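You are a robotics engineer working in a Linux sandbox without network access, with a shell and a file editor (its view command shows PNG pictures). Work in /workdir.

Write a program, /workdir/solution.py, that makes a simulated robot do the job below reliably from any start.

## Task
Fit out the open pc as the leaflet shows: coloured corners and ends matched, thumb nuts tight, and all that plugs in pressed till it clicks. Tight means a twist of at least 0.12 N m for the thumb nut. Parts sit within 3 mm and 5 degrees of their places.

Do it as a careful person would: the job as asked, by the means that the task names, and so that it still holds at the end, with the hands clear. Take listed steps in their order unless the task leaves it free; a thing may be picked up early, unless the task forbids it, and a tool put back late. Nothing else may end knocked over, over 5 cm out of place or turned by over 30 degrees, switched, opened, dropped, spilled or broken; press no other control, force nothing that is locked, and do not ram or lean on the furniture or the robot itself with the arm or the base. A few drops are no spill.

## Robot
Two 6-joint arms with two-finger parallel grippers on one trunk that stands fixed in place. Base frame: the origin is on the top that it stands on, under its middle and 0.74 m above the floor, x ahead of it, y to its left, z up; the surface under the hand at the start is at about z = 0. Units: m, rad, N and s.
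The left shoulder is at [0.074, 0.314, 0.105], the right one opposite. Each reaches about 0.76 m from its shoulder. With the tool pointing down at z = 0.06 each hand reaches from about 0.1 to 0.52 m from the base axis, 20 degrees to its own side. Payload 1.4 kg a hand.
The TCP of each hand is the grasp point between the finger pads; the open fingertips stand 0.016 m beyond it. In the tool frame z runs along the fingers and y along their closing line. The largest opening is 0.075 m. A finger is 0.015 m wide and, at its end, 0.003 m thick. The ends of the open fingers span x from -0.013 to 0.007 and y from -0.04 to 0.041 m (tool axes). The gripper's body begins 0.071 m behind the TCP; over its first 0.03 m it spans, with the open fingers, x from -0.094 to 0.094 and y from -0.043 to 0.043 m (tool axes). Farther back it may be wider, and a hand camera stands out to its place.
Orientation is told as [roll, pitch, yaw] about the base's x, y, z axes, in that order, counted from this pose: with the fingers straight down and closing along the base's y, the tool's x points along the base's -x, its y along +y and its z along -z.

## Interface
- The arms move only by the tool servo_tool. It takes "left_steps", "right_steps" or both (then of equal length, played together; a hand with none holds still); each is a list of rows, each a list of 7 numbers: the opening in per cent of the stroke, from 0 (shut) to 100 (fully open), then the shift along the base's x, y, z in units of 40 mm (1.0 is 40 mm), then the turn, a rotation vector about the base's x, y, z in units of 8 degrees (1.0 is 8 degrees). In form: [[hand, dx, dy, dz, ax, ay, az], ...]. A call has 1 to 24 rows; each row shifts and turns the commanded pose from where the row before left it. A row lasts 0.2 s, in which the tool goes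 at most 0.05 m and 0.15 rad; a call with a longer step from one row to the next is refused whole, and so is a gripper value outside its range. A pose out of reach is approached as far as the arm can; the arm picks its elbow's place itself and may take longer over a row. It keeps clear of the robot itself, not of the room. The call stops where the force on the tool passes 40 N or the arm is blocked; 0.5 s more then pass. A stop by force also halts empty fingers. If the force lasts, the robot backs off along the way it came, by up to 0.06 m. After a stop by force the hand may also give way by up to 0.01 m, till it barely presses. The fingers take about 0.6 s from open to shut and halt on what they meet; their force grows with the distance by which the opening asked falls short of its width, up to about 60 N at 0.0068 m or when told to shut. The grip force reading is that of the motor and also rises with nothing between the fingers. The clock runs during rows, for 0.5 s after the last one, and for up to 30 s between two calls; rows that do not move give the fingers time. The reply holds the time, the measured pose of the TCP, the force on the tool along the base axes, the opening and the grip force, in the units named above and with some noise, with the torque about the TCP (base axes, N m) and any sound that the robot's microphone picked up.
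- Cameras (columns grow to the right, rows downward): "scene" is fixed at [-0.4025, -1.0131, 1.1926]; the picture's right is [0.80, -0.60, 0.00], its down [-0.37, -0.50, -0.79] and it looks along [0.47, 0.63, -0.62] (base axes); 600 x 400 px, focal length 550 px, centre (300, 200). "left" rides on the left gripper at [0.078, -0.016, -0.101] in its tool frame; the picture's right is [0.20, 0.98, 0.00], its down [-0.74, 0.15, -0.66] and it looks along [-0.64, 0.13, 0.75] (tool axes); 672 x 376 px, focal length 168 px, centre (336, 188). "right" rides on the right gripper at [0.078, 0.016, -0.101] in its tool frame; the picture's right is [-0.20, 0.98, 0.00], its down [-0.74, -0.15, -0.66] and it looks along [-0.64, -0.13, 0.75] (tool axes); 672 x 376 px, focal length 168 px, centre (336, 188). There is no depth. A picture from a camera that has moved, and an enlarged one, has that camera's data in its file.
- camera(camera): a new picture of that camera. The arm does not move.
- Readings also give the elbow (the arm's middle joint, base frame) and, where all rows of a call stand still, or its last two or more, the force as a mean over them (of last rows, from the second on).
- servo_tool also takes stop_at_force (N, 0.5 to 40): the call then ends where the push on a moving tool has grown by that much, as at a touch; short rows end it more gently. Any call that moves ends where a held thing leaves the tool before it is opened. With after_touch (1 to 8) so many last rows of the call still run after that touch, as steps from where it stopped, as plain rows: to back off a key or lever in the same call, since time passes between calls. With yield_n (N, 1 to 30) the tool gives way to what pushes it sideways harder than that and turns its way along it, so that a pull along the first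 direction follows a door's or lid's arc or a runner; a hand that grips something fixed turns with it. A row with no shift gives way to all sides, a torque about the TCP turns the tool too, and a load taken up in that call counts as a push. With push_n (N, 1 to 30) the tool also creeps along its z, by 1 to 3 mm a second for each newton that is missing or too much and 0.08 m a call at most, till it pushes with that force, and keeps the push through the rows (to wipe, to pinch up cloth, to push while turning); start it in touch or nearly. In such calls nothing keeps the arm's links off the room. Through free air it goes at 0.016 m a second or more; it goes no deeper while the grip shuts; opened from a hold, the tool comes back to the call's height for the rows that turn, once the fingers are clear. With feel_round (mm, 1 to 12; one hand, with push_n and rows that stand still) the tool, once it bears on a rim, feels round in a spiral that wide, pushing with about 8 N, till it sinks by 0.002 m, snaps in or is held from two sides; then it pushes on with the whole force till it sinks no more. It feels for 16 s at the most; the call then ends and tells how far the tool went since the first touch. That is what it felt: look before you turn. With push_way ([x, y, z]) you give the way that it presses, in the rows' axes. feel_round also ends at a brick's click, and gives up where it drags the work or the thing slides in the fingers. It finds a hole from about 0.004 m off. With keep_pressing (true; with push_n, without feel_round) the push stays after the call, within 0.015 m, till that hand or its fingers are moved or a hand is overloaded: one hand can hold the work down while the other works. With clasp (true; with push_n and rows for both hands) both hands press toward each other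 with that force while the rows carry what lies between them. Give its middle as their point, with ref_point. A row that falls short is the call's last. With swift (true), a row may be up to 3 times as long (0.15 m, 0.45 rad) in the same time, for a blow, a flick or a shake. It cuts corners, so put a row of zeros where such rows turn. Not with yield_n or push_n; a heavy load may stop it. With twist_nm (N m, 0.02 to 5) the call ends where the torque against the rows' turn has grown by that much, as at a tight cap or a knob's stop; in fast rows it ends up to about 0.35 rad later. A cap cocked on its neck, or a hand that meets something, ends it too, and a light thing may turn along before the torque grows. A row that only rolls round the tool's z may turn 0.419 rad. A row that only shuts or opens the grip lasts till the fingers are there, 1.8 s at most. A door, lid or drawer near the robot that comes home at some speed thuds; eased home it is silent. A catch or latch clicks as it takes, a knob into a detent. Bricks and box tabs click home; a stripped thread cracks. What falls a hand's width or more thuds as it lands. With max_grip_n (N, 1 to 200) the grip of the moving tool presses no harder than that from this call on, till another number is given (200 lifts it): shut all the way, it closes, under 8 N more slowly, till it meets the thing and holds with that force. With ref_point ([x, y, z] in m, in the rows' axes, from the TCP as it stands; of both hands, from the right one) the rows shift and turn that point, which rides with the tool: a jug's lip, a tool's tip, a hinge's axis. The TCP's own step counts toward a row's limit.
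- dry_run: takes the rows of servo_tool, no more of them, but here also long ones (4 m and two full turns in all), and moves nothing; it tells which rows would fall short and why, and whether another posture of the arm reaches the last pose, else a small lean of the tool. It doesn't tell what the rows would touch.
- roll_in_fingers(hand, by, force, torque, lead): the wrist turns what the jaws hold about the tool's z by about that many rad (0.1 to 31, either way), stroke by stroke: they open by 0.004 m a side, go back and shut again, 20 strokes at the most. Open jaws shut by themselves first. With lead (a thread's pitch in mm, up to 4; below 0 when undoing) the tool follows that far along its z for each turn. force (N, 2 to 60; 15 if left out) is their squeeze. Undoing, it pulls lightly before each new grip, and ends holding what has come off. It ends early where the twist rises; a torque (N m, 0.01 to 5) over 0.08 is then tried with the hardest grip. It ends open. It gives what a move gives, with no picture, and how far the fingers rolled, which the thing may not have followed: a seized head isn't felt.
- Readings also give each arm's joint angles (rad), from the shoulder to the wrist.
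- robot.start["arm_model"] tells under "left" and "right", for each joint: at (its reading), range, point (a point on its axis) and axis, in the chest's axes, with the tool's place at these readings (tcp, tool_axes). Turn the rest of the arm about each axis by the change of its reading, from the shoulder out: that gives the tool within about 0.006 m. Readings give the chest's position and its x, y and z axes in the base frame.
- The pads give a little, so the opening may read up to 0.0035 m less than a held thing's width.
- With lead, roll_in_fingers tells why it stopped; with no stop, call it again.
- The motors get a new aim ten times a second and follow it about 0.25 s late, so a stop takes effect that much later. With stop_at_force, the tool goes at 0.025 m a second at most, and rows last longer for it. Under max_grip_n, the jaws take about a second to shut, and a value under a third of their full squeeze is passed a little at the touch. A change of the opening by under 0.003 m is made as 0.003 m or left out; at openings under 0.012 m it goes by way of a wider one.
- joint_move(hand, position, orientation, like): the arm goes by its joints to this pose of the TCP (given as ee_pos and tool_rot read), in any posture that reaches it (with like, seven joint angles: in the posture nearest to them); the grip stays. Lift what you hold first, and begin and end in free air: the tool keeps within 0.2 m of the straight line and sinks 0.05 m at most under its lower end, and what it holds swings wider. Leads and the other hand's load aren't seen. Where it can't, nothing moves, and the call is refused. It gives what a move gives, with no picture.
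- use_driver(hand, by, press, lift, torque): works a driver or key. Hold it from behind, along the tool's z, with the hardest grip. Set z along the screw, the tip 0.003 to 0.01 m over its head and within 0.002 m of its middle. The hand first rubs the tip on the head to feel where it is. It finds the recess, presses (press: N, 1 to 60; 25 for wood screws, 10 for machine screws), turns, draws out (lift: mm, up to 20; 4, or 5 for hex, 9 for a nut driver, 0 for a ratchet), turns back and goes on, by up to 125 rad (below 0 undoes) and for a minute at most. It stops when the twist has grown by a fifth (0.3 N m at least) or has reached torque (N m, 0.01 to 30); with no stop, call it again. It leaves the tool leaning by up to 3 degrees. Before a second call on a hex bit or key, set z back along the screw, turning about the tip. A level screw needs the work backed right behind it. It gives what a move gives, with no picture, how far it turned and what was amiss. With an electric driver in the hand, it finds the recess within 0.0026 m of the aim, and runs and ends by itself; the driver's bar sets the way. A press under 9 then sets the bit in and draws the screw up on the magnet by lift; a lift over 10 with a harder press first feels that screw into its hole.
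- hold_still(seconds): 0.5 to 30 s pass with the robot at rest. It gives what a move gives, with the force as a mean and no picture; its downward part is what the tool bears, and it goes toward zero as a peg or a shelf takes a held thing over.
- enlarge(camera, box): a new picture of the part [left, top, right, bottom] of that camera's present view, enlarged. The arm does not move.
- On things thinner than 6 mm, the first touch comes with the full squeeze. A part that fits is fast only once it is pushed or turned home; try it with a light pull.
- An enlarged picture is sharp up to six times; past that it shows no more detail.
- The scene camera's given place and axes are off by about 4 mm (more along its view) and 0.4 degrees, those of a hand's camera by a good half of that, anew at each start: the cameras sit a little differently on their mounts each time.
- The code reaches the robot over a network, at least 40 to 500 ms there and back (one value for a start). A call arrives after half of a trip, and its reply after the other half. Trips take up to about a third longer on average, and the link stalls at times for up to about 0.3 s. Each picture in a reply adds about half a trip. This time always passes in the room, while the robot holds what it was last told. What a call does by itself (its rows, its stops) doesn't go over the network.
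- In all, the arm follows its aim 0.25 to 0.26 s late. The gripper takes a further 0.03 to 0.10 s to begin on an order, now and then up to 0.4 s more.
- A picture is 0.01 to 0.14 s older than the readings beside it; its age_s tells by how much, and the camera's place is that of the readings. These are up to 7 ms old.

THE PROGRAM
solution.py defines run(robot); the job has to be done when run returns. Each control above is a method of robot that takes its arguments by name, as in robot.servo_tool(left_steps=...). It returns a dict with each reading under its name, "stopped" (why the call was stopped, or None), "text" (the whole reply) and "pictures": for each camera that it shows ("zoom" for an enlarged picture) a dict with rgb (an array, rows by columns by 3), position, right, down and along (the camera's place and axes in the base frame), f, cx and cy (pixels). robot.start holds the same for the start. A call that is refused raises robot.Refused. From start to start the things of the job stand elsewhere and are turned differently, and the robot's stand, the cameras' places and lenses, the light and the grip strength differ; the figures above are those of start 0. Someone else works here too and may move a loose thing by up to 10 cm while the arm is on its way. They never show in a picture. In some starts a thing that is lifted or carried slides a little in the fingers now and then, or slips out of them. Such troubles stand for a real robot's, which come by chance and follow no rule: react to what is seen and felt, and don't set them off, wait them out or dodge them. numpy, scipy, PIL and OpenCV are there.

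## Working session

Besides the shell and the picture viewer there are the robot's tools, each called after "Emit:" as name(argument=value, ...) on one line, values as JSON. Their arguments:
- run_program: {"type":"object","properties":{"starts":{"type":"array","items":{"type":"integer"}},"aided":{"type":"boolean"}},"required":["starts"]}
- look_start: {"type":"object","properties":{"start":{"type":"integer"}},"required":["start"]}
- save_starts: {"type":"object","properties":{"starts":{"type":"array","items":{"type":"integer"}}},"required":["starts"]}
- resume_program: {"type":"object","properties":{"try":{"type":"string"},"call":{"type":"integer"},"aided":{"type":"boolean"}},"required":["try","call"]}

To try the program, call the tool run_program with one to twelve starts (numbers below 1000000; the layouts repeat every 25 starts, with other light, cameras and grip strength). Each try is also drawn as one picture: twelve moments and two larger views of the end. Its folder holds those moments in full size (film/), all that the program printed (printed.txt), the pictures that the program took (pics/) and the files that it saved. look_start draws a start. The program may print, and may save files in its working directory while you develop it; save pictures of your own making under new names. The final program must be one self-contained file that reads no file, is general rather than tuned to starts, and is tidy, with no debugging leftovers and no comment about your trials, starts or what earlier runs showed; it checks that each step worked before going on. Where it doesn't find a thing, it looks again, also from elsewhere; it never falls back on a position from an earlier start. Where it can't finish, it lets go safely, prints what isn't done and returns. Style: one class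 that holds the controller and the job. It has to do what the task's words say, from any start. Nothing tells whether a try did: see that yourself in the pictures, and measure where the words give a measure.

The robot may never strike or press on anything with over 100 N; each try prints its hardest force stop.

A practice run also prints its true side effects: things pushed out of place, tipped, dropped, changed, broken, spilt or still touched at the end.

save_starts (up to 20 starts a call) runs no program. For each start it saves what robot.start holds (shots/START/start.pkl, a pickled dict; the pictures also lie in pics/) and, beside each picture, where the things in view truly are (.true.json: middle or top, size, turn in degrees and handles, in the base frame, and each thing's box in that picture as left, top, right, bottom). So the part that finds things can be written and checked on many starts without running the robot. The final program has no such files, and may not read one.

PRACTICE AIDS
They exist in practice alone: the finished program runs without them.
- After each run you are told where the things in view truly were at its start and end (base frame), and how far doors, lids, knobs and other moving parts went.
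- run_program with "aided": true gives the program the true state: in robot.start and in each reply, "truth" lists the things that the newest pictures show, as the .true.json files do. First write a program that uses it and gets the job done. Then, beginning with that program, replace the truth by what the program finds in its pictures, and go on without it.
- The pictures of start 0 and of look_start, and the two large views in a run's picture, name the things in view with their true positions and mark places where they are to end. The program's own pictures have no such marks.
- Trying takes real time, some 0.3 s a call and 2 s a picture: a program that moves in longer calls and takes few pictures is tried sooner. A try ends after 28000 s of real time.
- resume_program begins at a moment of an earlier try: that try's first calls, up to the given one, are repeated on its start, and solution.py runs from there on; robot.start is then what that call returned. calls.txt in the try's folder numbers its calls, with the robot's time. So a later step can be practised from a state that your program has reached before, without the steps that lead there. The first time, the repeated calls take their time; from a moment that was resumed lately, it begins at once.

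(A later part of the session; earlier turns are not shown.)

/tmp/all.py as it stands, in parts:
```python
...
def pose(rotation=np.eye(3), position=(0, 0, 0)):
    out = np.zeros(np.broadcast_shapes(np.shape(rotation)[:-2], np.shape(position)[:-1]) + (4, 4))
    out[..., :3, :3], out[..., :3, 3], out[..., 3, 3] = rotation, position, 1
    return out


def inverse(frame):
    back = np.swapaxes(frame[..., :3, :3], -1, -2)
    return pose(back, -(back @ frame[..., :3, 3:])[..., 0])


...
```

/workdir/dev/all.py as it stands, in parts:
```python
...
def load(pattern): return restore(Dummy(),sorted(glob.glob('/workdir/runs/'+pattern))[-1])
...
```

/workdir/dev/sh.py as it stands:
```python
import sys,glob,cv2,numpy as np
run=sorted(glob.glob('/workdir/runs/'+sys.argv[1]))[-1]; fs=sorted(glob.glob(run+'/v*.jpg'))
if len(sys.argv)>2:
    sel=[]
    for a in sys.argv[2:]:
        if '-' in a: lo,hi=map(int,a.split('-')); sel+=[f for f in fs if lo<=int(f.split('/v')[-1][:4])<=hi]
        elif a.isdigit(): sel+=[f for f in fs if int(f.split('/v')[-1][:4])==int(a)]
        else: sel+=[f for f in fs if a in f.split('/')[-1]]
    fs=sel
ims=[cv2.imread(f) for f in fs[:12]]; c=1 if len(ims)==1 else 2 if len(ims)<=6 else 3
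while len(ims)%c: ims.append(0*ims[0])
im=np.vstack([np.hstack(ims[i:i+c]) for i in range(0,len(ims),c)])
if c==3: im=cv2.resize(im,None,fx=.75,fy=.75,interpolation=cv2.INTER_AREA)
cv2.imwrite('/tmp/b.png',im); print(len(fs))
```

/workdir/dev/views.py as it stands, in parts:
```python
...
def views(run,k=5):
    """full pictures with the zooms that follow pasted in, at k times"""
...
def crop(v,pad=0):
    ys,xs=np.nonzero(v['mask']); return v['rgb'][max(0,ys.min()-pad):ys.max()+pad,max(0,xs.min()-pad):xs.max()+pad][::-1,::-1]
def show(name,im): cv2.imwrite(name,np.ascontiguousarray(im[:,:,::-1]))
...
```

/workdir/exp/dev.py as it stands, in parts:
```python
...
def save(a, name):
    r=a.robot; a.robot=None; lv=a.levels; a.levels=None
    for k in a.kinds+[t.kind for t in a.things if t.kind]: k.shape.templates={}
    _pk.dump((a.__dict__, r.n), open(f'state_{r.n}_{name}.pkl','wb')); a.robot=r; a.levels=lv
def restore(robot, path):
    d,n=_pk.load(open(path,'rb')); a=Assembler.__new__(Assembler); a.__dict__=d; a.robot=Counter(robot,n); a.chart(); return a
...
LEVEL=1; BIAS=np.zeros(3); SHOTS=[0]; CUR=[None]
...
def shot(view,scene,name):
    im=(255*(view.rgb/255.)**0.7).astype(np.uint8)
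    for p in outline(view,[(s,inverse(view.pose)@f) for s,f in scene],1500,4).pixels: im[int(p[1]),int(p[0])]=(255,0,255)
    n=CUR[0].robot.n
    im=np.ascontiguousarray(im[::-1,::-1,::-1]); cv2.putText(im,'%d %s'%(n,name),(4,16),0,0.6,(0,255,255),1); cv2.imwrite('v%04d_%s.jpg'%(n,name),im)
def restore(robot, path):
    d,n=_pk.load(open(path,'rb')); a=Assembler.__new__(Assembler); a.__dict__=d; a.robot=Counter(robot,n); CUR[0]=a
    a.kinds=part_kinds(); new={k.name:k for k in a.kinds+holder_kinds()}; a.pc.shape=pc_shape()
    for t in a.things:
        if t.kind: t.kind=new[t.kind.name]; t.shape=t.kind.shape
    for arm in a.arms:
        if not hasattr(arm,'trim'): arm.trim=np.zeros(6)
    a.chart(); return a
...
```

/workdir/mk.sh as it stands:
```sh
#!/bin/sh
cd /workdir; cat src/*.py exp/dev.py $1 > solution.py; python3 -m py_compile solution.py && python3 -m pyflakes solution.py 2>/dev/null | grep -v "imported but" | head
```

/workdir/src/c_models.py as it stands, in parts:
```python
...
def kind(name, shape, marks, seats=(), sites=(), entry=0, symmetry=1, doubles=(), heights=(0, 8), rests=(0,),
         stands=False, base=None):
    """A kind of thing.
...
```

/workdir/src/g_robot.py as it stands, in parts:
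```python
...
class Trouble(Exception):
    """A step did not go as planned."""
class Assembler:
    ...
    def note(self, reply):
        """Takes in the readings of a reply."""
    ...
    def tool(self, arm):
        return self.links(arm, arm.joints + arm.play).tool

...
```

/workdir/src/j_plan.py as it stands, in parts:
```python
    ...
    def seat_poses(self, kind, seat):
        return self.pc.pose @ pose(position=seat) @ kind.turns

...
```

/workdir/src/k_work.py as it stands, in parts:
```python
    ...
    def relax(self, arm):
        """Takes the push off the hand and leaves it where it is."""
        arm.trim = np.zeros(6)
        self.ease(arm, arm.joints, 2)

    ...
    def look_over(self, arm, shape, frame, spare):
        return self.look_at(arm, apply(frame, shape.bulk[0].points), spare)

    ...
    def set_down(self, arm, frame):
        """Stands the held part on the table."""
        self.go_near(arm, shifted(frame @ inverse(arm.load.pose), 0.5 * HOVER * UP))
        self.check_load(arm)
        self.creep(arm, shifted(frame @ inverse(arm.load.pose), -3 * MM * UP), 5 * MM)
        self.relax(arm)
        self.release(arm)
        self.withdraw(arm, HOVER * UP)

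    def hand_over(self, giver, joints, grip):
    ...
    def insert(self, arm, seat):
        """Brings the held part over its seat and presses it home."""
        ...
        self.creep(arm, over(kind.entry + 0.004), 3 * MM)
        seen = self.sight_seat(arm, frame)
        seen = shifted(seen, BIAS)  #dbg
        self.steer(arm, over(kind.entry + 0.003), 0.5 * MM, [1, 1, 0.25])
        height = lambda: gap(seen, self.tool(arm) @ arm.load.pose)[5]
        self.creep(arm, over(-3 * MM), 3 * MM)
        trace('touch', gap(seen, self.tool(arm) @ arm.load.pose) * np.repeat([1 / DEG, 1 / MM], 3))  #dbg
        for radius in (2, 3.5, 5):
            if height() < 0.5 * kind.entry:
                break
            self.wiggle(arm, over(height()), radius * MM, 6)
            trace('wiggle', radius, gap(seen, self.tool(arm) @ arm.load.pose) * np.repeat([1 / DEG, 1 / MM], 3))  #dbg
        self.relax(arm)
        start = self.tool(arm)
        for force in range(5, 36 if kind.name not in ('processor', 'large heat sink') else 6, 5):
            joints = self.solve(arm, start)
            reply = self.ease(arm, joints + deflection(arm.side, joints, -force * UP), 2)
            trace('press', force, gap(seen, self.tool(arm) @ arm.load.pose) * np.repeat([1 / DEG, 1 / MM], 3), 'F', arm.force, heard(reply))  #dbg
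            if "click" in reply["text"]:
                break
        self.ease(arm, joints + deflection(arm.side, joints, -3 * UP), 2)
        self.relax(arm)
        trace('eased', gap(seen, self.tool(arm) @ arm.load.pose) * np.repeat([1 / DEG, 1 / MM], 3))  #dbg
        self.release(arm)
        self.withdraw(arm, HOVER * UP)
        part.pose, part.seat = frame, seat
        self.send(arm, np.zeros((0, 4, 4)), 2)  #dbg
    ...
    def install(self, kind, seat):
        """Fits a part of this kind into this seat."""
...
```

Emit:
resume_program(try="022_start11", call=225)

```text
start 11: the program ran to its end; ended at 960 s after 341 calls; force stops 0; side effects: none; picture: runs/023_start11/film.png
truly, at the start (base frame, m): processor middle [0.261, 0.146, 0.023], turned -90.0 degrees; large heat sink middle [0.401, 0.146, 0.018], turned -91.0 degrees; power supply middle [0.519, 0.106, 0.028], turned 111.0 degrees; thumb nut middle [0.055, 0.167, 0.008], turned 91.0 degrees; thumb nut middle [0.176, 0.298, 0.008], turned -180.0 degrees; thumb nut middle [0.661, 0.1, 0.008], turned -8.0 degrees; red cooler fan middle [0.393, 0.006, 0.008], turned -73.0 degrees; small heat sink middle [0.502, -0.016, 0.01], turned 179.0 degrees; memory module middle [0.236, 0.616, 0.029], turned -91.0 degrees; memory module middle [0.28, 0.616, 0.029], turned -91.0 degrees; graphics card middle [0.17, 0.617, 0.008], turned -112.0 degrees; network card middle [0.164, 0.48, 0.006], turned 7.0 degrees; disk drive middle [0.424, 0.615, 0.046], turned -91.0 degrees; disk drive middle [0.47, 0.614, 0.046], turned -91.0 degrees; number pad middle [0.366, -0.29, 0.008], turned -90.0 degrees; open pc middle [0.368, 0.37, 0.02], turned -90.0 degrees
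truly, at the end (base frame, m): large heat sink middle [0.419, 0.416, 0.041], turned 90.0 degrees; white case fan middle [0.418, 0.493, 0.04], turned 0.0 degrees; power supply middle [0.425, 0.27, 0.034], turned 90.0 degrees; thumb nut middle [0.055, 0.167, 0.008], turned 91.0 degrees; thumb nut middle [0.176, 0.298, 0.008], turned -180.0 degrees; thumb nut middle [0.661, 0.1, 0.008], turned -8.0 degrees; red cooler fan middle [0.419, 0.416, 0.06], turned -180.0 degrees; small heat sink middle [0.29, 0.337, 0.023], turned -90.0 degrees; memory module middle [0.236, 0.616, 0.029], turned -91.0 degrees; memory module middle [0.39, 0.35, 0.032], turned 0.0 degrees; graphics card middle [0.17, 0.617, 0.008], turned -112.0 degrees; network card middle [0.164, 0.48, 0.006], turned 7.0 degrees; disk drive middle [0.424, 0.615, 0.046], turned -91.0 degrees; disk drive middle [0.47, 0.614, 0.046], turned -91.0 degrees; open pc middle [0.368, 0.37, 0.02], turned -90.0 degrees; leaflet middle [0.634, 0.464, 0.133], turned -85.0 degrees
4 4.5] 
[456] press 10 [ 0.6  0.2  0.3  0.3  0.8 -0.9] F [2.1 1.3 9.3] 
[457] press 15 [ 0.6  0.3  0.3 -0.   0.9 -1.6] F [ 0.1  1.  14.4] 
[458] press 20 [ 0.6  0.4  0.3 -0.6  0.9 -2.2] F [-1.2  1.4 18.5] 
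[459] press 25 [ 0.6  0.8  0.3 -2.9  1.1 -4.3] F [ 0.2  1.  22.2] 
[460] press 30 [ 0.8  1.6  0.3 -5.1  1.6 -8.3] F [ 0.6  0.7 26.1] 
[461] press 35 [ 0.8  1.9  0.3 -6.2  1.7 -9.1] F [-0.8  1.5 30.9] 
[463] eased [ 0.7  0.1  0.4  1.2 -0.1 -0.1]
[467] plan memory module holds [12, 0] ends [0.5 inf] cost 9.9 left hand_over
[467] plan memory module holds [12, 0] ends [0.5 inf] cost 9.9 left hand_over
[472] inspect memory module found 0.63 look 0.38 [ 0.   0.2 -0.   0.6 -1.   1.2] at [278.1 621.8  12. ]
[480] closed width 6.1 for 6.6
[483] load memory module found 0.65 0.70 width 6.1 [ 0.3  0.2 -0.3 -0.5 -0.4  0.2]
[483] plan memory module holds [1, 0] ends [0.5 inf] cost 9.6 left hand_over
[488] load memory module found 0.46 0.46 width 6.1 [-0.2  0.4  0.1 -0.2 -0.1  0.3]
[491] offer found 0.49 [ 0.4  0.6 -0.4  1.6  0.1  1. ]
[495] offer found 0.49 [ 0.1  0.1  0.  -0.  -0.1 -0.5]
[502] closed width 6.1 for 6.6
[506] load memory module found 0.33 0.34 width 6.1 [-0.   0.   0.2  1.2 -0.3 -0.5]
[506] plan memory module holds [0, 1] ends [0.5 inf] cost 4.7 right hand_over
[510] load memory module found 0.39 0.47 width 6.1 [-0.3  0.1 -0.3 -1.  -0.7  1.8]
[514] offer found 0.60 [ 0.1 -0.4 -0.1 -1.7 -3.5 -2.6]
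[518] offer found 0.59 [-0.5 -0.6 -0.  -1.5  0.1  1.5]
[523] closed width 6.3 for 6.6
[527] load memory module found 0.48 0.48 width 6.1 [ 0.   0.1 -0.1 -0.6 -0.1 -0.1]
[527] plan memory module holds [1, 0] ends [0.5 inf] cost 0.5 left insert
[531] load memory module found 0.58 0.59 width 6.1 [ 0.1  0.6 -0.  -0.  -0.  -0.6]
[532] seat found 0.49 [-0.2 -0.1 -0.  -1.  -0.1  0.4]
[539] seat found 0.49 [-0.1 -0.1 -0.  -0.7 -0.1  0.4]
[551] touch [ 0.1 -0.3  0.   0.5 -0.   3.7]
[552] wiggle 2 [ 0.5 -0.1  0.2  0.6  0.2  3. ]
[554] press 5 [ 1.1 -0.   0.1  0.5 -0.1  3.2] F [0.5 1.  4.3] 
[555] press 10 [ 1.1  0.   0.1  0.6 -0.1  2.7] F [-2.5 -0.7  8. ] 
[556] press 15 [ 1.1  0.   0.1  0.6 -0.1  2.3] F [-0.6  0.7 12.6] 
[557] press 20 [1.3 0.2 0.2 0.7 0.3 1. ] F [-0.3  0.6 17.5] 
[558] press 25 [ 1.3  0.3  0.1  0.7 -0.1  0. ] F [-1.7  0.4 21.7] 
[559] HEARD {'heard': 'snap'}
[559] press 30 [ 1.3  0.4  0.1  0.4  0.1 -3.3] F [-0.5  0.4 25.2] {'heard': 'snap'}
[560] press 35 [ 1.3  1.   0.1 -0.9 -0.1 -6.5] F [-3.   0.  27.3] 
[562] eased [ 1.5  0.4  0.1  0.2  0.1 -1.1]
```

```bash
cd /workdir; cat runs/023_start11/printed.txt
```

```text
[225] plan red cooler fan holds [8, 10] ends [0.5 inf] cost 1.4 left insert
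[230] inspect red cooler fan found 0.75 look 0.53 [-0.1 -0.1 -0.  -0.3  0.4  2.6] at [392.3   9.2   0.9]
[237] closed width 55.0 for 56.0
[240] load red cooler fan found 0.73 0.74 width 55.0 [ 0.1 -0.2 -0.1 -1.  -0.3 -0.8]
[240] plan red cooler fan holds [1, 0] ends [0.5 inf] cost 0.6 left insert
[244] load red cooler fan found 0.77 0.77 width 55.0 [ 0.1  0.1  0.   0.1 -0.  -0.2]
[245] seat found 0.42 [-0.1 -0.2  0.2 -1.   0.4  0.1]
[254] seat found 0.40 [-0.1 -0.1  0.2 -1.1 -0.   0.1]
[262] touch [ 0.1 -0.  -0.2  0.2  0.1  1. ]
[264] press 5 [-0.  -0.1  0.1 -0.4 -0.7  0.5] F [ 0.3 -0.2  3.5] 
[265] press 10 [-0.1 -0.   0.1 -0.8 -0.9  0. ] F [ 0.4 -1.2  8.9] 
[266] press 15 [-0.2  0.1  0.1 -0.9 -1.2 -0.5] F [-0.2  0.  14.2] 
[267] press 20 [-0.2  0.2  0.3 -1.5 -1.4 -1.4] F [-0.8  0.  19.1] 
[268] press 25 [-0.4  0.7  0.3 -3.  -2.  -2.9] F [-1.6  0.9 21.6] 
[269] HEARD {'heard': 'snap'}
[269] press 30 [-0.6  1.4  0.3 -4.8 -2.4 -8.1] F [-0.5  1.  24.9] {'heard': 'snap'}
[270] press 35 [-0.7  1.6  0.2 -5.  -2.9 -8.7] F [ 0.1  0.1 29.5] 
[272] eased [ 0.3  0.   0.3 -0.3 -0.8  0.2]
[276] plan small heat sink holds [2, 2] ends [0.5 inf] cost 3.0 left insert
[279]    step z 65.3 left [-0.9  1.4 -3.7] rot [-0.1  0.4  0.3] F [-2.6  2.4 -0.9] lead [-4.  -1.5 15.  -7.4 -4.7 -4.9]
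[280]    step z 59.1 left [0.5 0.3 2.5] rot [ 0.2 -0.   0.1] F [ 0.9 -0.9  1. ] lead [-5.1 -1.7  4.1  0.  -7.5 -9. ]
[281] inspect small heat sink found 0.58 look 0.57 [ 0.3 -0.3 -0.3 -0.9  1.7  3.1] at [503.2 -11.5   2.1]
[282]    step z 56.0 left [ 1.5  1.7 -1.3] rot [ 0.5 -0.3 -0.2] F [-0.4 -0.8  0.4] lead [ -8.1 -15.   35.9 -29.  -12.8 -11.4]
[283]    step z 48.7 left [ 0.8 -0.2  5.9] rot [-0.1 -0.7 -0.2] F [ 1.5 -2.2  0.2] lead [ -4.5 -19.3  23.2 -18.3  -3.7  -7.7]
[284]    step z 53.2 left [ 0.4 -0.4  1.4] rot [-0.3 -0.1 -0.1] F [-0.9  0.5 -1.5] lead [ -3.6 -12.    8.4  -6.8  -0.9  -5.3]
[285]    step z 54.3 left [-0.  -0.   0.3] rot [-0.3  0.1 -0. ] F [-0.7 -0.1 -0.7] lead [-3.1 -7.2 -0.7  1.8  3.4 -3. ]
[286]    step z 52.0 left [-1.2 -0.4 -5.8] rot [-0.1  0.4  0.1] F [ 0.5 -1.9  0.1] lead [-2.4 -3.9 12.6 -8.9  0.7 -2.5]
[287]    step z 44.4 left [ 0.1 -1.6 -0.3] rot [0.1 0.  0. ] F [-1.5  0.7 -0.8] lead [-2.1  0.8  2.2 -4.4 -0.9 -2.1]
[288]    step z 39.2 left [-1.1 -0.9 -2.8] rot [0.1 0.3 0.1] F [ 0.4 -1.1  1.1] lead [-2.5  2.1  8.2 -8.3 -4.3 -1.4]
[289]    step z 32.2 left [-0.8  0.3 -1.1] rot [-0.  -0.   0.1] F [ 0.1 -0.4  0.1] lead [ -2.1  -2.   18.  -14.4  -2.1  -2.7]
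[290]    step z 20.9 left [ 0.4 -0.7  3.7] rot [ 0.1 -0.2  0. ] F [ 0.5 -1.3  0.4] lead [-1.1 -3.5  6.2 -5.3 -1.6 -3.5]
[292] closed width 29.2 for 30.0
[295] load small heat sink found 0.32 0.46 width 29.2 [-0.4 -0.2 -0.1 -2.4 -0.4 -3.7]
[295] plan small heat sink holds [1, 0] ends [0.5 inf] cost 5.2 left set_down
[297]    step z 39.7 left [ 0.9  1.  -1.5] rot [-0.1  0.  -0.2] F [ 0.8 -0.3  0.3] lead [-4.7 -1.2  7.3 -6.9 -1.  -0.8]
[298] load small heat sink found 0.33 0.50 width 29.0 [ 0.3  0.1 -0.1  1.9 -0.1  2.3]
[299]    step z 35.8 left [ 0.2  0.9 -1.1] rot [-0.3 -0.2  0.1] F [-0.1  0.   0.1] lead [-0.  -1.3 10.8 -8.9  6.4 -0.1]
[300]    step z 30.3 left [ 0.  -0.1  0.5] rot [ 0.  -0.2  0. ] F [-0.3 -0.7 -0.3] lead [ 0.1 -4.4 11.  -9.5  6.9 -0.4]
[301]    step z 25.3 left [-0.3 -0.3 -0. ] rot [0.2 0.2 0. ] F [ 0.4 -0.8  0.4] lead [-4.  -2.7  9.2 -8.4  1.1 -2.1]
[302]    step z 22.2 left [ 0.1 -0.1 -1.9] rot [0.2 0.2 0.1] F [-1.5 -0.6  1.9] lead [ -4.6   1.7  13.4 -17.2  -3.2  -6.5]
[303]    step z 22.1 left [ 0.1  0.1 -4. ] rot [0.1 0.3 0. ] F [-0.3 -0.2  5.9] lead [ -6.8   9.2  22.3 -32.6  -8.3  -7.7]
[306] plan small heat sink holds [12, 12] ends [0.5 inf] cost 0.7 left insert
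[309]    step z 65.9 left [ 1.7  0.9 -0.7] rot [0.4 0.1 0. ] F [ 0.   1.1 -0.4] lead [-7.5  4.3 -2.   4.  -4.9 -8.5]
[310] inspect small heat sink found 0.51 look 0.42 [-0.2 -0.3 -0.1 -0.6 -0.7 -0.9] at [159.7  40.8   0.2]
[311]    step z 55.8 left [ 0.1  0.8 -1.5] rot [0.4 0.  0.2] F [-0.7 -0.6  0.6] lead [ -7.5   6.3   0.9   2.6  -7.4 -12.7]
[312]    step z 54.2 left [0.3 0.6 0. ] rot [-0.2  0.1 -0.3] F [-0.4  1.1 -0.2] lead [-7.   3.4  3.3  0.5 -3.  -6.6]
[313]    step z 46.9 left [-0.9 -0.  -0.6] rot [-0.2  0.  -0.3] F [-0.6 -0.2  0.7] lead [-2.7  2.3  7.3 -4.4 -0.   1.6]
[314]    step z 39.4 left [-0.6  0.2 -0.5] rot [-0.   0.3  0.3] F [0.2 0.6 0.9] lead [-2.   3.9  7.7 -3.3  2.5 -1.1]
[315]    step z 30.7 left [-0.4  0.2  0.7] rot [-0.3 -0.1  0.3] F [0.1 0.4 0.6] lead [-1.7 -3.2 12.7 -6.4  3.1 -3.5]
[316]    step z 23.2 left [-0.3 -0.8  1. ] rot [-0.1 -0.1  0.1] F [ 0.6 -1.4  0.3] lead [-0.9 -3.6  8.9 -3.8  1.9 -3.5]
[318] closed width 29.0 for 30.0
[321] load small heat sink found 0.52 0.53 width 29.0 [-0.   0.8 -0.  -0.8 -0.4 -1. ]
[321] plan small heat sink holds [1, 0] ends [0.5 inf] cost 0.6 left insert
[323]    step z 54.3 left [ 0.3  2.7 -1.1] rot [ 0.2  0.4 -0.3] F [0.  0.3 0. ] lead [-10.5   9.8  -5.4   1.7  -2.6  -7.2]
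[324] load small heat sink found 0.53 0.54 width 29.0 [ 0.1 -0.9  0.   0.3 -0.1 -0.4]
[325] seat found 0.42 [-0.1  0.2 -0.  -0.5  0.1  0.3]
[326]    step z 48.4 left [1.3 0.7 0.7] rot [-0.1 -0.2 -0.1] F [-0.1 -0.1 -0.4] lead [-8.5  8.5 -8.5  1.3 -0.5 -5.2]
[327]    step z 48.7 left [ 0.3 -0.   0.4] rot [-0.1 -0.2 -0. ] F [-0.4 -1.1 -1.4] lead [-7.3  5.6 -7.  -0.1  0.5 -4.1]
[328]    step z 46.9 left [-1.6 -0.7 -1.2] rot [-0.1  0.  -0.1] F [ 1.  -0.8 -0.4] lead [-5.3  2.1  2.  -4.2  1.3 -1.3]
[329]    step z 44.9 left [-0.  -0.3  0.2] rot [-0.1 -0.2  0. ] F [ 0.4  0.6 -0.6] lead [-4.2 -0.5  2.3 -5.   2.8 -0.9]
[330] seat found 0.45 [-0.2  0.2 -0.1 -0.6 -0.1  0.3]
[331]    step z 44.1 left [-0.2 -0.5  0. ] rot [-0.1 -0.1  0.2] F [0.1 1.8 0.9] lead [-4.7 -3.3  5.2 -7.   3.4 -1.7]
[332]    step z 43.1 left [ 0.8 -0.5  1. ] rot [ 0.  -0.   0.1] F [1.6 0.  0. ] lead [-3.7 -1.  -0.8 -2.5  1.6 -2. ]
[333]    step z 43.4 left [0.6 0.1 0.7] rot [ 0.  -0.   0.1] F [-0.3 -0.1 -0.7] lead [-4.3 -1.1 -3.4 -1.   1.  -4.4]
[334]    step z 43.4 left [0.6 0.1 0.7] rot [ 0.  -0.   0.1] F [ 1.  -0.1 -1.7] lead [-4.4 -0.5 -6.6  1.3  0.4 -6.4]
[335]    step z 43.7 left [-0.1  1.   0.4] rot [0.1 0.  0.2] F [-0.9  0.8 -0.1] lead [ -7.9  -0.3  -7.7   3.1  -0.1 -12.3]
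[336]    step z 44.6 left [-0.3  0.6 -0.5] rot [ 0.1  0.  -0.3] F [-0.5  0.2 -0.5] lead [-8.9  0.8 -5.5  0.9 -0.6 -8.5]
[337]    step z 44.7 left [-0.5  0.5 -0.6] rot [ 0.1  0.  -0.3] F [-1.4 -0.4  0. ] lead [-9.3  0.1 -3.3 -0.6 -0.9 -7.1]
[338]    step z 44.0 left [-1.   0.2 -2.3] rot [ 0.1  0.2 -0. ] F [-0.4  0.5  0.4] lead [-11.3   2.2   3.6  -7.   -2.4  -9. ]
[339]    step z 41.1 left [-0.   0.2  0. ] rot [0.1 0.1 0. ] F [ 1.1 -0.5  0.1] lead [-11.3   4.2  -0.3  -3.   -2.8  -9.9]
[340]    step z 39.0 left [-0.7 -0.4 -0.9] rot [0.1 0.4 0.2] F [-0.3 -0.5  0.5] lead [ -9.8   8.1   0.6  -1.7  -2.7 -11.6]
[341]    step z 36.5 left [-0.2 -0.1 -0.5] rot [-0.   0.2  0.1] F [-1.4 -1.   2. ] lead [ -8.8  10.3  -0.3  -0.9  -1.4 -11.5]
[342]    step z 36.2 left [-0.4 -0.2 -2.3] rot [ 0.  -0.   0.1] F [0.3 0.1 2.4] lead [-10.3  11.4   8.4 -11.3  -2.5 -12.6]
[343]    step z 36.0 left [-0.4 -0.3 -2.1] rot [0.  0.  0.1] F [0.5 0.2 4.7] lead [-10.7  13.6  13.4 -17.5  -3.3 -13.4]
[344]    step z 36.0 left [-0.6 -0.3 -2.1] rot [0.1 0.1 0.1] F [1.7 0.8 7.3] lead [-11.2  14.8  19.1 -23.2  -3.1 -14.5]
[344] touch [ 0.1 -0.1  0.1  0.6  0.3 -0.9]
[346] press 5 [ 0.1 -0.1 -0.   0.6 -0.6 -0.7] F [0.9 0.8 5.7] 
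[347] press 10 [ 0.1 -0.2  0.1  0.8 -0.7 -1. ] F [0.6 0.  8.9] 
[348] press 15 [ 0.1 -0.1  0.1  0.7 -0.6 -1.3] F [-0.1  0.7 12.9] 
[349] press 20 [ 0.3 -0.2 -0.   1.  -0.4 -1.5] F [-0.3  0.8 18.4] 
[350] HEARD {'heard': 'snap'}
[350] press 25 [ 0.4 -0.2 -0.   0.8 -0.2 -2.9] F [ 0.   1.  22.4] {'heard': 'snap'}
[351] press 30 [ 0.4 -0.1 -0.   0.5 -0.2 -3.4] F [ 0.4  0.9 26.8] 
[352] press 35 [ 0.2  0.6 -0.  -1.8 -0.6 -6.4] F [ 0.1  0.6 29.5] 
[354] eased [ 0.4 -0.  -0.1  0.3 -0.2 -1.7]
[358] plan case fan holds [12, 12] ends [0.5 inf] cost 0.7 left insert
[362] inspect case fan found 0.59 look 0.55 [-0.3  0.   0.5 -0.7 -1.1  1.3] at [256.8  42.8   7.6]
[370] closed width 55.0 for 56.0
[373] load case fan found 0.63 0.65 width 55.0 [ 0.3  0.3  0.  -0.3 -0.3 -0.5]
[373] plan case fan holds [1, 0] ends [0.5 inf] cost 0.5 left insert
[377] load case fan found 0.67 0.67 width 55.0 [ 0.  -0.1  0.   0.2 -0.  -0.3]
[378] seat found 0.45 [-0.   0.4  0.1  1.   0.1  0.7]
[381] seat found 0.43 [-0.   0.4  0.1  0.9 -0.2  0.5]
[396] touch [-0.2  0.1 -0.1 -0.7  0.1 -0.3]
[398] press 5 [-0.5  0.2 -0.  -0.  -0.6 -0.9] F [3.2 2.3 6.3] 
[399] press 10 [-0.8 -0.   0.1  0.6 -1.4 -1.4] F [-0.5 -0.5  9.6] 
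[400] press 15 [-0.9 -0.3  0.2  1.2 -1.4 -2.1] F [ 1.6  1.2 13.9] 
[401] press 20 [-0.9 -0.4  0.2  1.6 -1.6 -2.7] F [ 1.   1.3 19.1] 
[402] press 25 [-1.  -0.5  0.3  1.7 -1.8 -3.2] F [-1.2  0.6 22.8] 
[403] press 30 [-0.7 -1.   0.2  3.5 -0.7 -6.3] F [-1.3 -0.7 24.9] 
[404] press 35 [-0.5 -1.4  0.2  4.4 -0.4 -9.6] F [-1.7 -0.4 30.3] 
[406] eased [-0.8  0.1 -0.  -0.1  0.  -0.5]
[410] plan power supply holds [12, 4] ends [0.6 inf] cost 1.9 left insert
[415] inspect power supply found 0.78 look 0.53 [-0.3 -0.2  0.1 -0.1 -1.2  4.4] at [520.4 110.9   0.4]
[423] closed width 49.8 for 50.0
[426] load power supply found 0.63 0.64 width 49.8 [ 0.1  0.  -0.  -1.1 -0.2 -0.9]
[426] plan power supply holds [1, 0] ends [0.6 inf] cost 1.3 left insert
[432] load power supply found 0.67 0.68 width 49.8 [-0.   0.1  0.   0.2 -0.1 -0.2]
[433] seat found 0.50 [-0.2 -0.1 -0.1 -0.1 -1.1  1.6]
[437] seat found 0.53 [-0.3 -0.1 -0.1 -0.4 -1.   1.7]
[453] touch [ 0.1 -0.4  0.1  1.1  0.7  0.1]
[455] press 5 [ 0.5  0.1  0.3  0.7  0.5 -0.5] F [0.8 1.4 4.5] 
[456] press 10 [ 0.6  0.2  0.3  0.3  0.8 -0.9] F [2.1 1.3 9.3] 
[457] press 15 [ 0.6  0.3  0.3 -0.   0.9 -1.6] F [ 0.1  1.  14.4] 
[458] press 20 [ 0.6  0.4  0.3 -0.6  0.9 -2.2] F [-1.2  1.4 18.5] 
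[459] press 25 [ 0.6  0.8  0.3 -2.9  1.1 -4.3] F [ 0.2  1.  22.2] 
[460] press 30 [ 0.8  1.6  0.3 -5.1  1.6 -8.3] F [ 0.6  0.7 26.1] 
[461] press 35 [ 0.8  1.9  0.3 -6.2  1.7 -9.1] F [-0.8  1.5 30.9] 
[463] eased [ 0.7  0.1  0.4  1.2 -0.1 -0.1]
[467] plan memory module holds [12, 0] ends [0.5 inf] cost 9.9 left hand_over
[467] plan memory module holds [12, 0] ends [0.5 inf] cost 9.9 left hand_over
[472] inspect memory module found 0.63 look 0.38 [ 0.   0.2 -0.   0.6 -1.   1.2] at [278.1 621.8  12. ]
[480] closed width 6.1 for 6.6
[483] load memory module found 0.65 0.70 width 6.1 [ 0.3  0.2 -0.3 -0.5 -0.4  0.2]
[483] plan memory module holds [1, 0] ends [0.5 inf] cost 9.6 left hand_over
[488] load memory module found 0.46 0.46 width 6.1 [-0.2  0.4  0.1 -0.2 -0.1  0.3]
[491] offer found 0.49 [ 0.4  0.6 -0.4  1.6  0.1  1. ]
[495] offer found 0.49 [ 0.1  0.1  0.  -0.  -0.1 -0.5]
[502] closed width 6.1 for 6.6
[506] load memory module found 0.33 0.34 width 6.1 [-0.   0.   0.2  1.2 -0.3 -0.5]
[506] plan memory module holds [0, 1] ends [0.5 inf] cost 4.7 right hand_over
[510] load memory module found 0.39 0.47 width 6.1 [-0.3  0.1 -0.3 -1.  -0.7  1.8]
[514] offer found 0.60 [ 0.1 -0.4 -0.1 -1.7 -3.5 -2.6]
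[518] offer found 0.59 [-0.5 -0.6 -0.  -1.5  0.1  1.5]
[523] closed width 6.3 for 6.6
[527] load memory module found 0.48 0.48 width 6.1 [ 0.   0.1 -0.1 -0.6 -0.1 -0.1]
[527] plan memory module holds [1, 0] ends [0.5 inf] cost 0.5 left insert
[531] load memory module found 0.58 0.59 width 6.1 [ 0.1  0.6 -0.  -0.  -0.  -0.6]
[532] seat found 0.49 [-0.2 -0.1 -0.  -1.  -0.1  0.4]
[539] seat found 0.49 [-0.1 -0.1 -0.  -0.7 -0.1  0.4]
[551] touch [ 0.1 -0.3  0.   0.5 -0.   3.7]
[552] wiggle 2 [ 0.5 -0.1  0.2  0.6  0.2  3. ]
[554] press 5 [ 1.1 -0.   0.1  0.5 -0.1  3.2] F [0.5 1.  4.3] 
[555] press 10 [ 1.1  0.   0.1  0.6 -0.1  2.7] F [-2.5 -0.7  8. ] 
[556] press 15 [ 1.1  0.   0.1  0.6 -0.1  2.3] F [-0.6  0.7 12.6] 
[557] press 20 [1.3 0.2 0.2 0.7 0.3 1. ] F [-0.3  0.6 17.5] 
[558] press 25 [ 1.3  0.3  0.1  0.7 -0.1  0. ] F [-1.7  0.4 21.7] 
[559] HEARD {'heard': 'snap'}
[559] press 30 [ 1.3  0.4  0.1  0.4  0.1 -3.3] F [-0.5  0.4 25.2] {'heard': 'snap'}
[560] press 35 [ 1.3  1.   0.1 -0.9 -0.1 -6.5] F [-3.   0.  27.3] 
[562] eased [ 1.5  0.4  0.1  0.2  0.1 -1.1]
```

```bash
cd /workdir
ls runs/004_start0/pics runs/005_start0/pics runs/006_start0/pics /tmp/*.png | head -80; cat dev/views.py | head -30
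```

```text
/tmp/a.png
/tmp/b.png
/tmp/c.png
/tmp/m0.png
/tmp/m1.png

runs/004_start0/pics:
000_left.json
000_left.png
000_right.json
000_right.png
000_scene.json
000_scene.png
003_left.json
003_left.png
004_zoom.json
004_zoom.png
005_zoom.json
005_zoom.png
007_zoom.json
007_zoom.png
008_zoom.json
008_zoom.png
009_zoom.json
009_zoom.png
011_left.json
011_left.png
012_zoom.json
012_zoom.png

runs/005_start0/pics:
000_left.json
000_left.png
000_right.json
000_right.png
000_scene.json
000_scene.png
003_left.json
003_left.png

runs/006_start0/pics:
000_left.json
000_left.png
000_right.json
000_right.png
000_scene.json
000_scene.png
003_left.json
003_left.png
004_zoom.json
004_zoom.png
007_left.json
007_left.png
008_zoom.json
008_zoom.png
009_zoom.json
009_zoom.png
010_zoom.json
010_zoom.png
011_zoom.json
011_zoom.png
012_zoom.json
012_zoom.png
013_zoom.json
013_zoom.png
014_zoom.json
014_zoom.png
015_zoom.json
015_zoom.png
016_zoom.json
016_zoom.png
017_zoom.json
017_zoom.png
import json,glob,os,cv2,numpy as np
def load(f):
    j=json.load(open(f[:-4]+'.json')); j={k:(np.array(v) if isinstance(v,list) else v) for k,v in j.items()}
    j['rgb']=cv2.imread(f)[:,:,::-1].copy(); j['name']=os.path.basename(f)[:-4]; return j
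def views(run,k=5):
    """full pictures with the zooms that follow pasted in, at k times"""
    out=[]
    for f in sorted(glob.glob(f'{run}/pics/*.png'),key=lambda f:int(os.path.basename(f).split('_')[0])):
        p=load(f)
        if 'zoom' not in f:
            H,W=p['rgb'].shape[:2]
            v=dict(p); v['rgb']=cv2.resize(p['rgb'],None,fx=k,fy=k,interpolation=cv2.INTER_CUBIC); v['f']=p['f']*k; v['cx']=p['cx']*k; v['cy']=p['cy']*k
            v['mask']=np.zeros((H*k,W*k),bool); out.append(v)
        else:
            v=out[-1]; s=v['f']/p['f']
            A=np.array([[s,0,v['cx']-s*p['cx']+0.5*s-0.5],[0,s,v['cy']-s*p['cy']+0.5*s-0.5]])
            sz=v['rgb'].shape[1::-1]
            w=cv2.warpAffine(p['rgb'],A,sz,flags=cv2.INTER_CUBIC); m=cv2.warpAffine(np.ones(p['rgb'].shape[:2],np.float32),A,sz)>0.999
            m=cv2.erode(m.astype(np.uint8),np.ones((3,3)))>0
            v['rgb'][m]=w[m]; v['mask']|=m
    return [v for v in out if v['mask'].any()]
def crop(v,pad=0):
    ys,xs=np.nonzero(v['mask']); return v['rgb'][max(0,ys.min()-pad):ys.max()+pad,max(0,xs.min()-pad):xs.max()+pad][::-1,::-1]
def show(name,im): cv2.imwrite(name,np.ascontiguousarray(im[:,:,::-1]))
def cam(v):
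    M=np.eye(4); M[:3,:3]=np.array([v['right'],v['down'],v['along']]).T; M[:3,3]=v['position']
    u,s,w=np.linalg.svd(M[:3,:3]); M[:3,:3]=u@w
    return M
def proj(v,X,C=None):
    C=cam(v) if C is None else C
```

```bash
cd /workdir; python3 - <<'E'
import sys; sys.path.insert(0,'dev')
from views import *
vs=views('runs/006_start0'); im=crop(vs[-1]); print(im.shape)
im=(255*(im/255.)**0.7).astype(np.uint8)
s=1500/im.shape[1]; show('/tmp/b.png',cv2.resize(im,None,fx=s,fy=s,interpolation=cv2.INTER_AREA))
E
```

```text
(952, 1367, 3)
```

View /tmp/b.png

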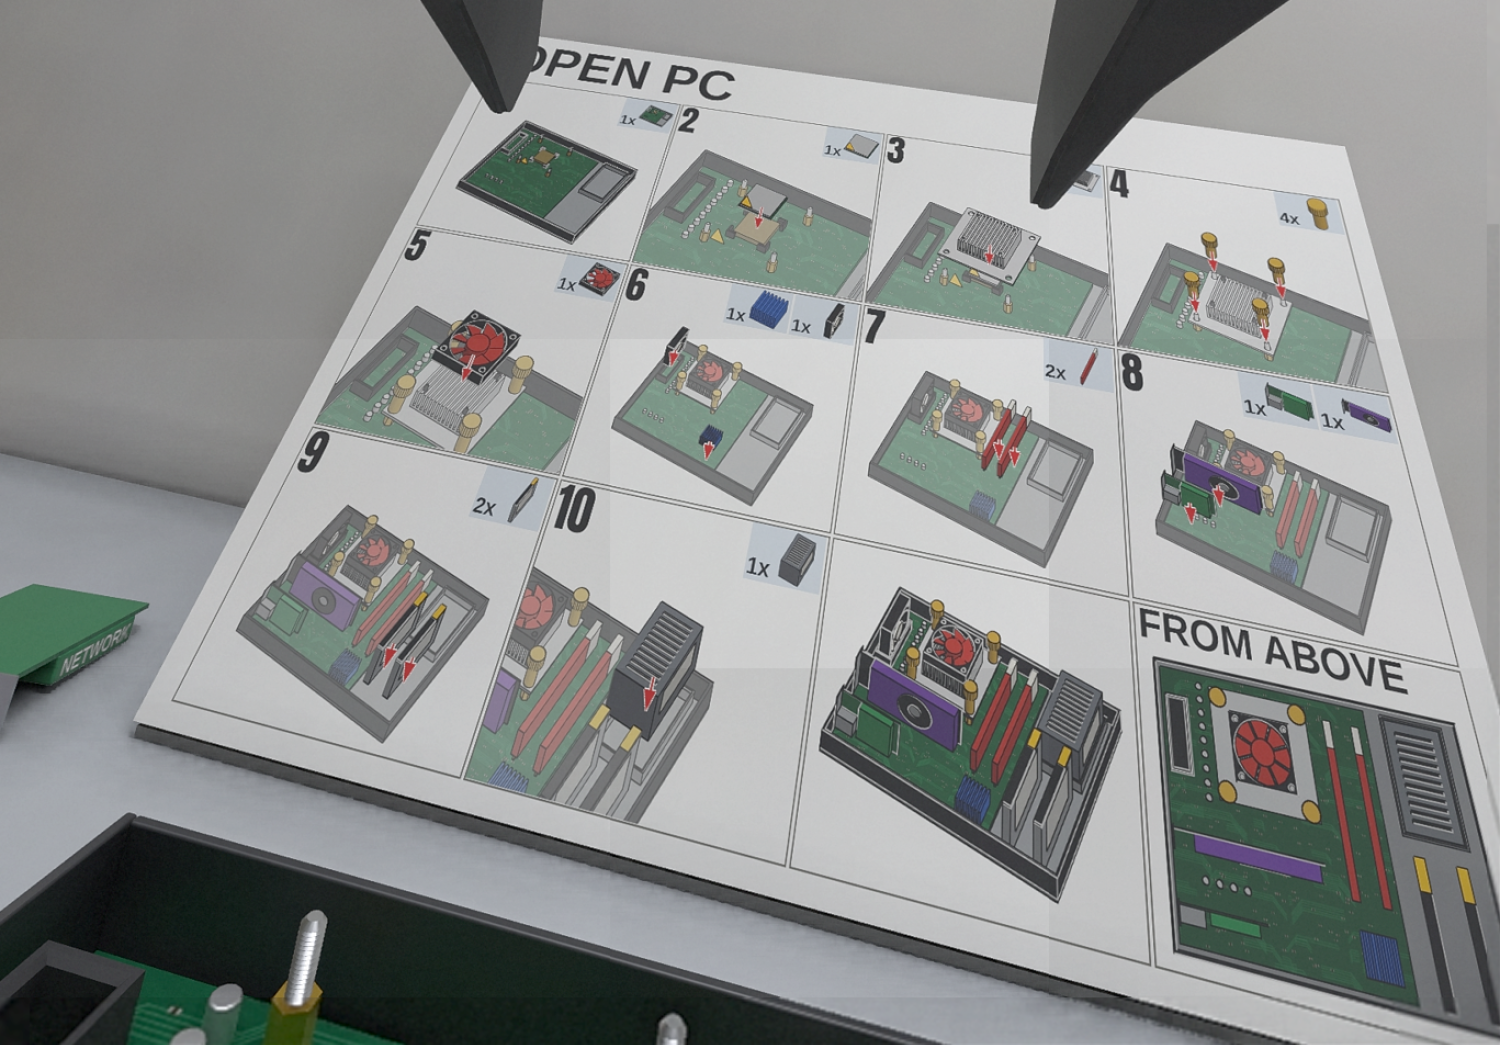

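```bash
cd /workdir; python3 - <<'E'
p='src/k_work.py'; s=open(p).read()
s=s.replace('''        self.relax(arm)
        start = self.tool(arm)
''','''        self.relax(arm)
        if kind.name == 'thumb nut': save(self, 'nut'); raise Trouble('stop')  #dbg
        start = self.tool(arm)
''')
s=s.replace('if "click" in reply["text"]:','if "snap" in reply.get("heard", ""):')
s=s.replace("            if height() < 0.5 * kind.entry:","            if height() < 0.5 * kind.entry or kind.name == 'thumb nut':")
open(p,'w').write(s)
E
cat > exp/r1.py <<'E'

def run(robot):
    global BIAS, LEVEL
    a=restore(robot,'/workdir/runs/022_start11/state_225_after_large.pkl')
    k=a.kinds[2]
    for t in a.things:
        if t.kind is k and t.pose[0,3]<0.1: t.pose=None
    try: a.install(k,k.seats[2])
    except Trouble as e: print(e)
    arm=a.arms[0]; S=a.seat_poses(k,k.seats[2])[0]
    shot(a.look_over(arm,k.shape,S,0.02),[(k.shape,a.tool(arm)@arm.load.pose)],'nut')
    for i in range(4):
        r=a.note(a.robot.roll_in_fingers(hand='left',by=6.28,force=15,torque=0.2,lead=1.5)); print({k:v for k,v in r.items() if not k.startswith(('left','right','chest','text','pict'))}, (inverse(S)@a.tool(arm))[:3,3]*1e3, arm.joints[5], arm.width*1e3)
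        shot(a.look_over(arm,k.shape,S,0.02),[(k.shape,S)],'nut')
E
./mk.sh exp/r1.py
```

```text
(no output)
```

Emit:
resume_program(try="022_start11", call=225)

```text
start 11: the program ran to its end; ended at 493 s after 47 calls; force stops 0; side effects: pc sink is still touched; pc nut2 is still touched; picture: runs/024_start11/film.png
truly, at the start (base frame, m): processor middle [0.261, 0.146, 0.023], turned -90.0 degrees; large heat sink middle [0.401, 0.146, 0.018], turned -91.0 degrees; power supply middle [0.519, 0.106, 0.028], turned 111.0 degrees; thumb nut middle [0.055, 0.167, 0.008], turned 91.0 degrees; thumb nut middle [0.176, 0.298, 0.008], turned -180.0 degrees; thumb nut middle [0.661, 0.1, 0.008], turned -8.0 degrees; red cooler fan middle [0.393, 0.006, 0.008], turned -73.0 degrees; small heat sink middle [0.502, -0.016, 0.01], turned 179.0 degrees; memory module middle [0.236, 0.616, 0.029], turned -91.0 degrees; memory module middle [0.28, 0.616, 0.029], turned -91.0 degrees; graphics card middle [0.17, 0.617, 0.008], turned -112.0 degrees; network card middle [0.164, 0.48, 0.006], turned 7.0 degrees; disk drive middle [0.424, 0.615, 0.046], turned -91.0 degrees; disk drive middle [0.47, 0.614, 0.046], turned -91.0 degrees; number pad middle [0.366, -0.29, 0.008], turned -90.0 degrees; open pc middle [0.368, 0.37, 0.02], turned -90.0 degrees
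truly, at the end (base frame, m): large heat sink middle [0.418, 0.414, 0.044], turned 89.0 degrees; power supply middle [0.519, 0.106, 0.028], turned 111.0 degrees; thumb nut middle [0.055, 0.167, 0.008], turned 91.0 degrees; thumb nut middle [0.176, 0.298, 0.008], turned -180.0 degrees; thumb nut middle [0.38, 0.453, 0.053], turned 172.0 degrees; thumb nut middle [0.661, 0.1, 0.008], turned -8.0 degrees; red cooler fan middle [0.393, 0.006, 0.008], turned -73.0 degrees; small heat sink middle [0.502, -0.016, 0.01], turned 179.0 degrees; memory module middle [0.236, 0.616, 0.029], turned -91.0 degrees; memory module middle [0.28, 0.616, 0.029], turned -91.0 degrees; graphics card middle [0.17, 0.617, 0.008], turned -112.0 degrees; network card middle [0.164, 0.48, 0.006], turned 7.0 degrees; disk drive middle [0.424, 0.615, 0.046], turned -91.0 degrees; disk drive middle [0.47, 0.614, 0.046], turned -91.0 degrees; open pc middle [0.368, 0.37, 0.02], turned -90.0 degrees; slotted foam holder middle [0.354, 0.615, 0.014], turned -91.0 degrees
[225] plan thumb nut holds [6, 0] ends [0.5 inf] cost 7.6 left insert
[225] plan thumb nut holds [0, 0] ends [0.5 inf] cost inf
[225] plan thumb nut holds [8, 0] ends [0.5 inf] cost 11.3 left hand_over
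[229] inspect thumb nut found 0.71 look 0.49 [-0.7  2.5  2.7 -1.  -0.7 -1.9] at [165.7 136.7   5.1]
[242] closed width 15.3 for 17.2
[245] load thumb nut found 0.58 0.57 width 15.3 [ 0.  -0.4 -0.  -1.4 -0.3  0.8]
[245] plan thumb nut holds [1, 0] ends [0.5 inf] cost 4.9 left insert
[249] load thumb nut found 0.46 0.46 width 15.3 [-0.1 -0.2  0.1 -0.2  0.   0.3]
[250] seat found 0.29 [ 0.1  0.  -0.2 -0.1  0.4  0.6]
[255] seat found 0.29 [ 0.1  0.1 -0.1 -0.1  0.3  0.7]
[262] touch [ 0.1 -0.4 -0.2  0.6 -0.3  4.1]
stop
[265] STOPPED the twist at the wrist rose to the torque asked for
{'stopped': 'the twist at the wrist rose to the torque asked for', 'time_s': 442.9, 'fingers rolled': 0.297, 'strokes': 2} [-12.2  -1.   43.3] -1.085970022536752 25.6
[267] STOPPED the grip shut on nothing
{'stopped': 'the grip shut on nothing', 'time_s': 488.1, 'fingers rolled': 0.524, 'strokes': 1} [-5.  -1.  25.7] -2.029978796675969 41.6
[269] STOPPED the jaws are shut, and hold nothing
{'stopped': 'the jaws are shut, and hold nothing', 'time_s': 490.4, 'fingers rolled': 0.0, 'strokes': 0} [-4.9 -1.1 25.4] -2.02803623298223 41.2
[271] STOPPED the jaws are shut, and hold nothing
{'stopped': 'the jaws are shut, and hold nothing', 'time_s': 492.7, 'fingers rolled': 0.0, 'strokes': 0} [-4.9 -1.  25.5] -2.02600129171249 41.2
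```

```bash
cd /workdir; cat runs/024_start11/printed.txt | head -30; python3 dev/sh.py 024_start11
```

```text
[225] plan thumb nut holds [6, 0] ends [0.5 inf] cost 7.6 left insert
[225] plan thumb nut holds [0, 0] ends [0.5 inf] cost inf
[225] plan thumb nut holds [8, 0] ends [0.5 inf] cost 11.3 left hand_over
[229] inspect thumb nut found 0.71 look 0.49 [-0.7  2.5  2.7 -1.  -0.7 -1.9] at [165.7 136.7   5.1]
[242] closed width 15.3 for 17.2
[245] load thumb nut found 0.58 0.57 width 15.3 [ 0.  -0.4 -0.  -1.4 -0.3  0.8]
[245] plan thumb nut holds [1, 0] ends [0.5 inf] cost 4.9 left insert
[249] load thumb nut found 0.46 0.46 width 15.3 [-0.1 -0.2  0.1 -0.2  0.   0.3]
[250] seat found 0.29 [ 0.1  0.  -0.2 -0.1  0.4  0.6]
[255] seat found 0.29 [ 0.1  0.1 -0.1 -0.1  0.3  0.7]
[262] touch [ 0.1 -0.4 -0.2  0.6 -0.3  4.1]
stop
[265] STOPPED the twist at the wrist rose to the torque asked for
{'stopped': 'the twist at the wrist rose to the torque asked for', 'time_s': 442.9, 'fingers rolled': 0.297, 'strokes': 2} [-12.2  -1.   43.3] -1.085970022536752 25.6
[267] STOPPED the grip shut on nothing
{'stopped': 'the grip shut on nothing', 'time_s': 488.1, 'fingers rolled': 0.524, 'strokes': 1} [-5.  -1.  25.7] -2.029978796675969 41.6
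[269] STOPPED the jaws are shut, and hold nothing
{'stopped': 'the jaws are shut, and hold nothing', 'time_s': 490.4, 'fingers rolled': 0.0, 'strokes': 0} [-4.9 -1.1 25.4] -2.02803623298223 41.2
[271] STOPPED the jaws are shut, and hold nothing
{'stopped': 'the jaws are shut, and hold nothing', 'time_s': 492.7, 'fingers rolled': 0.0, 'strokes': 0} [-4.9 -1.  25.5] -2.02600129171249 41.2
10
```

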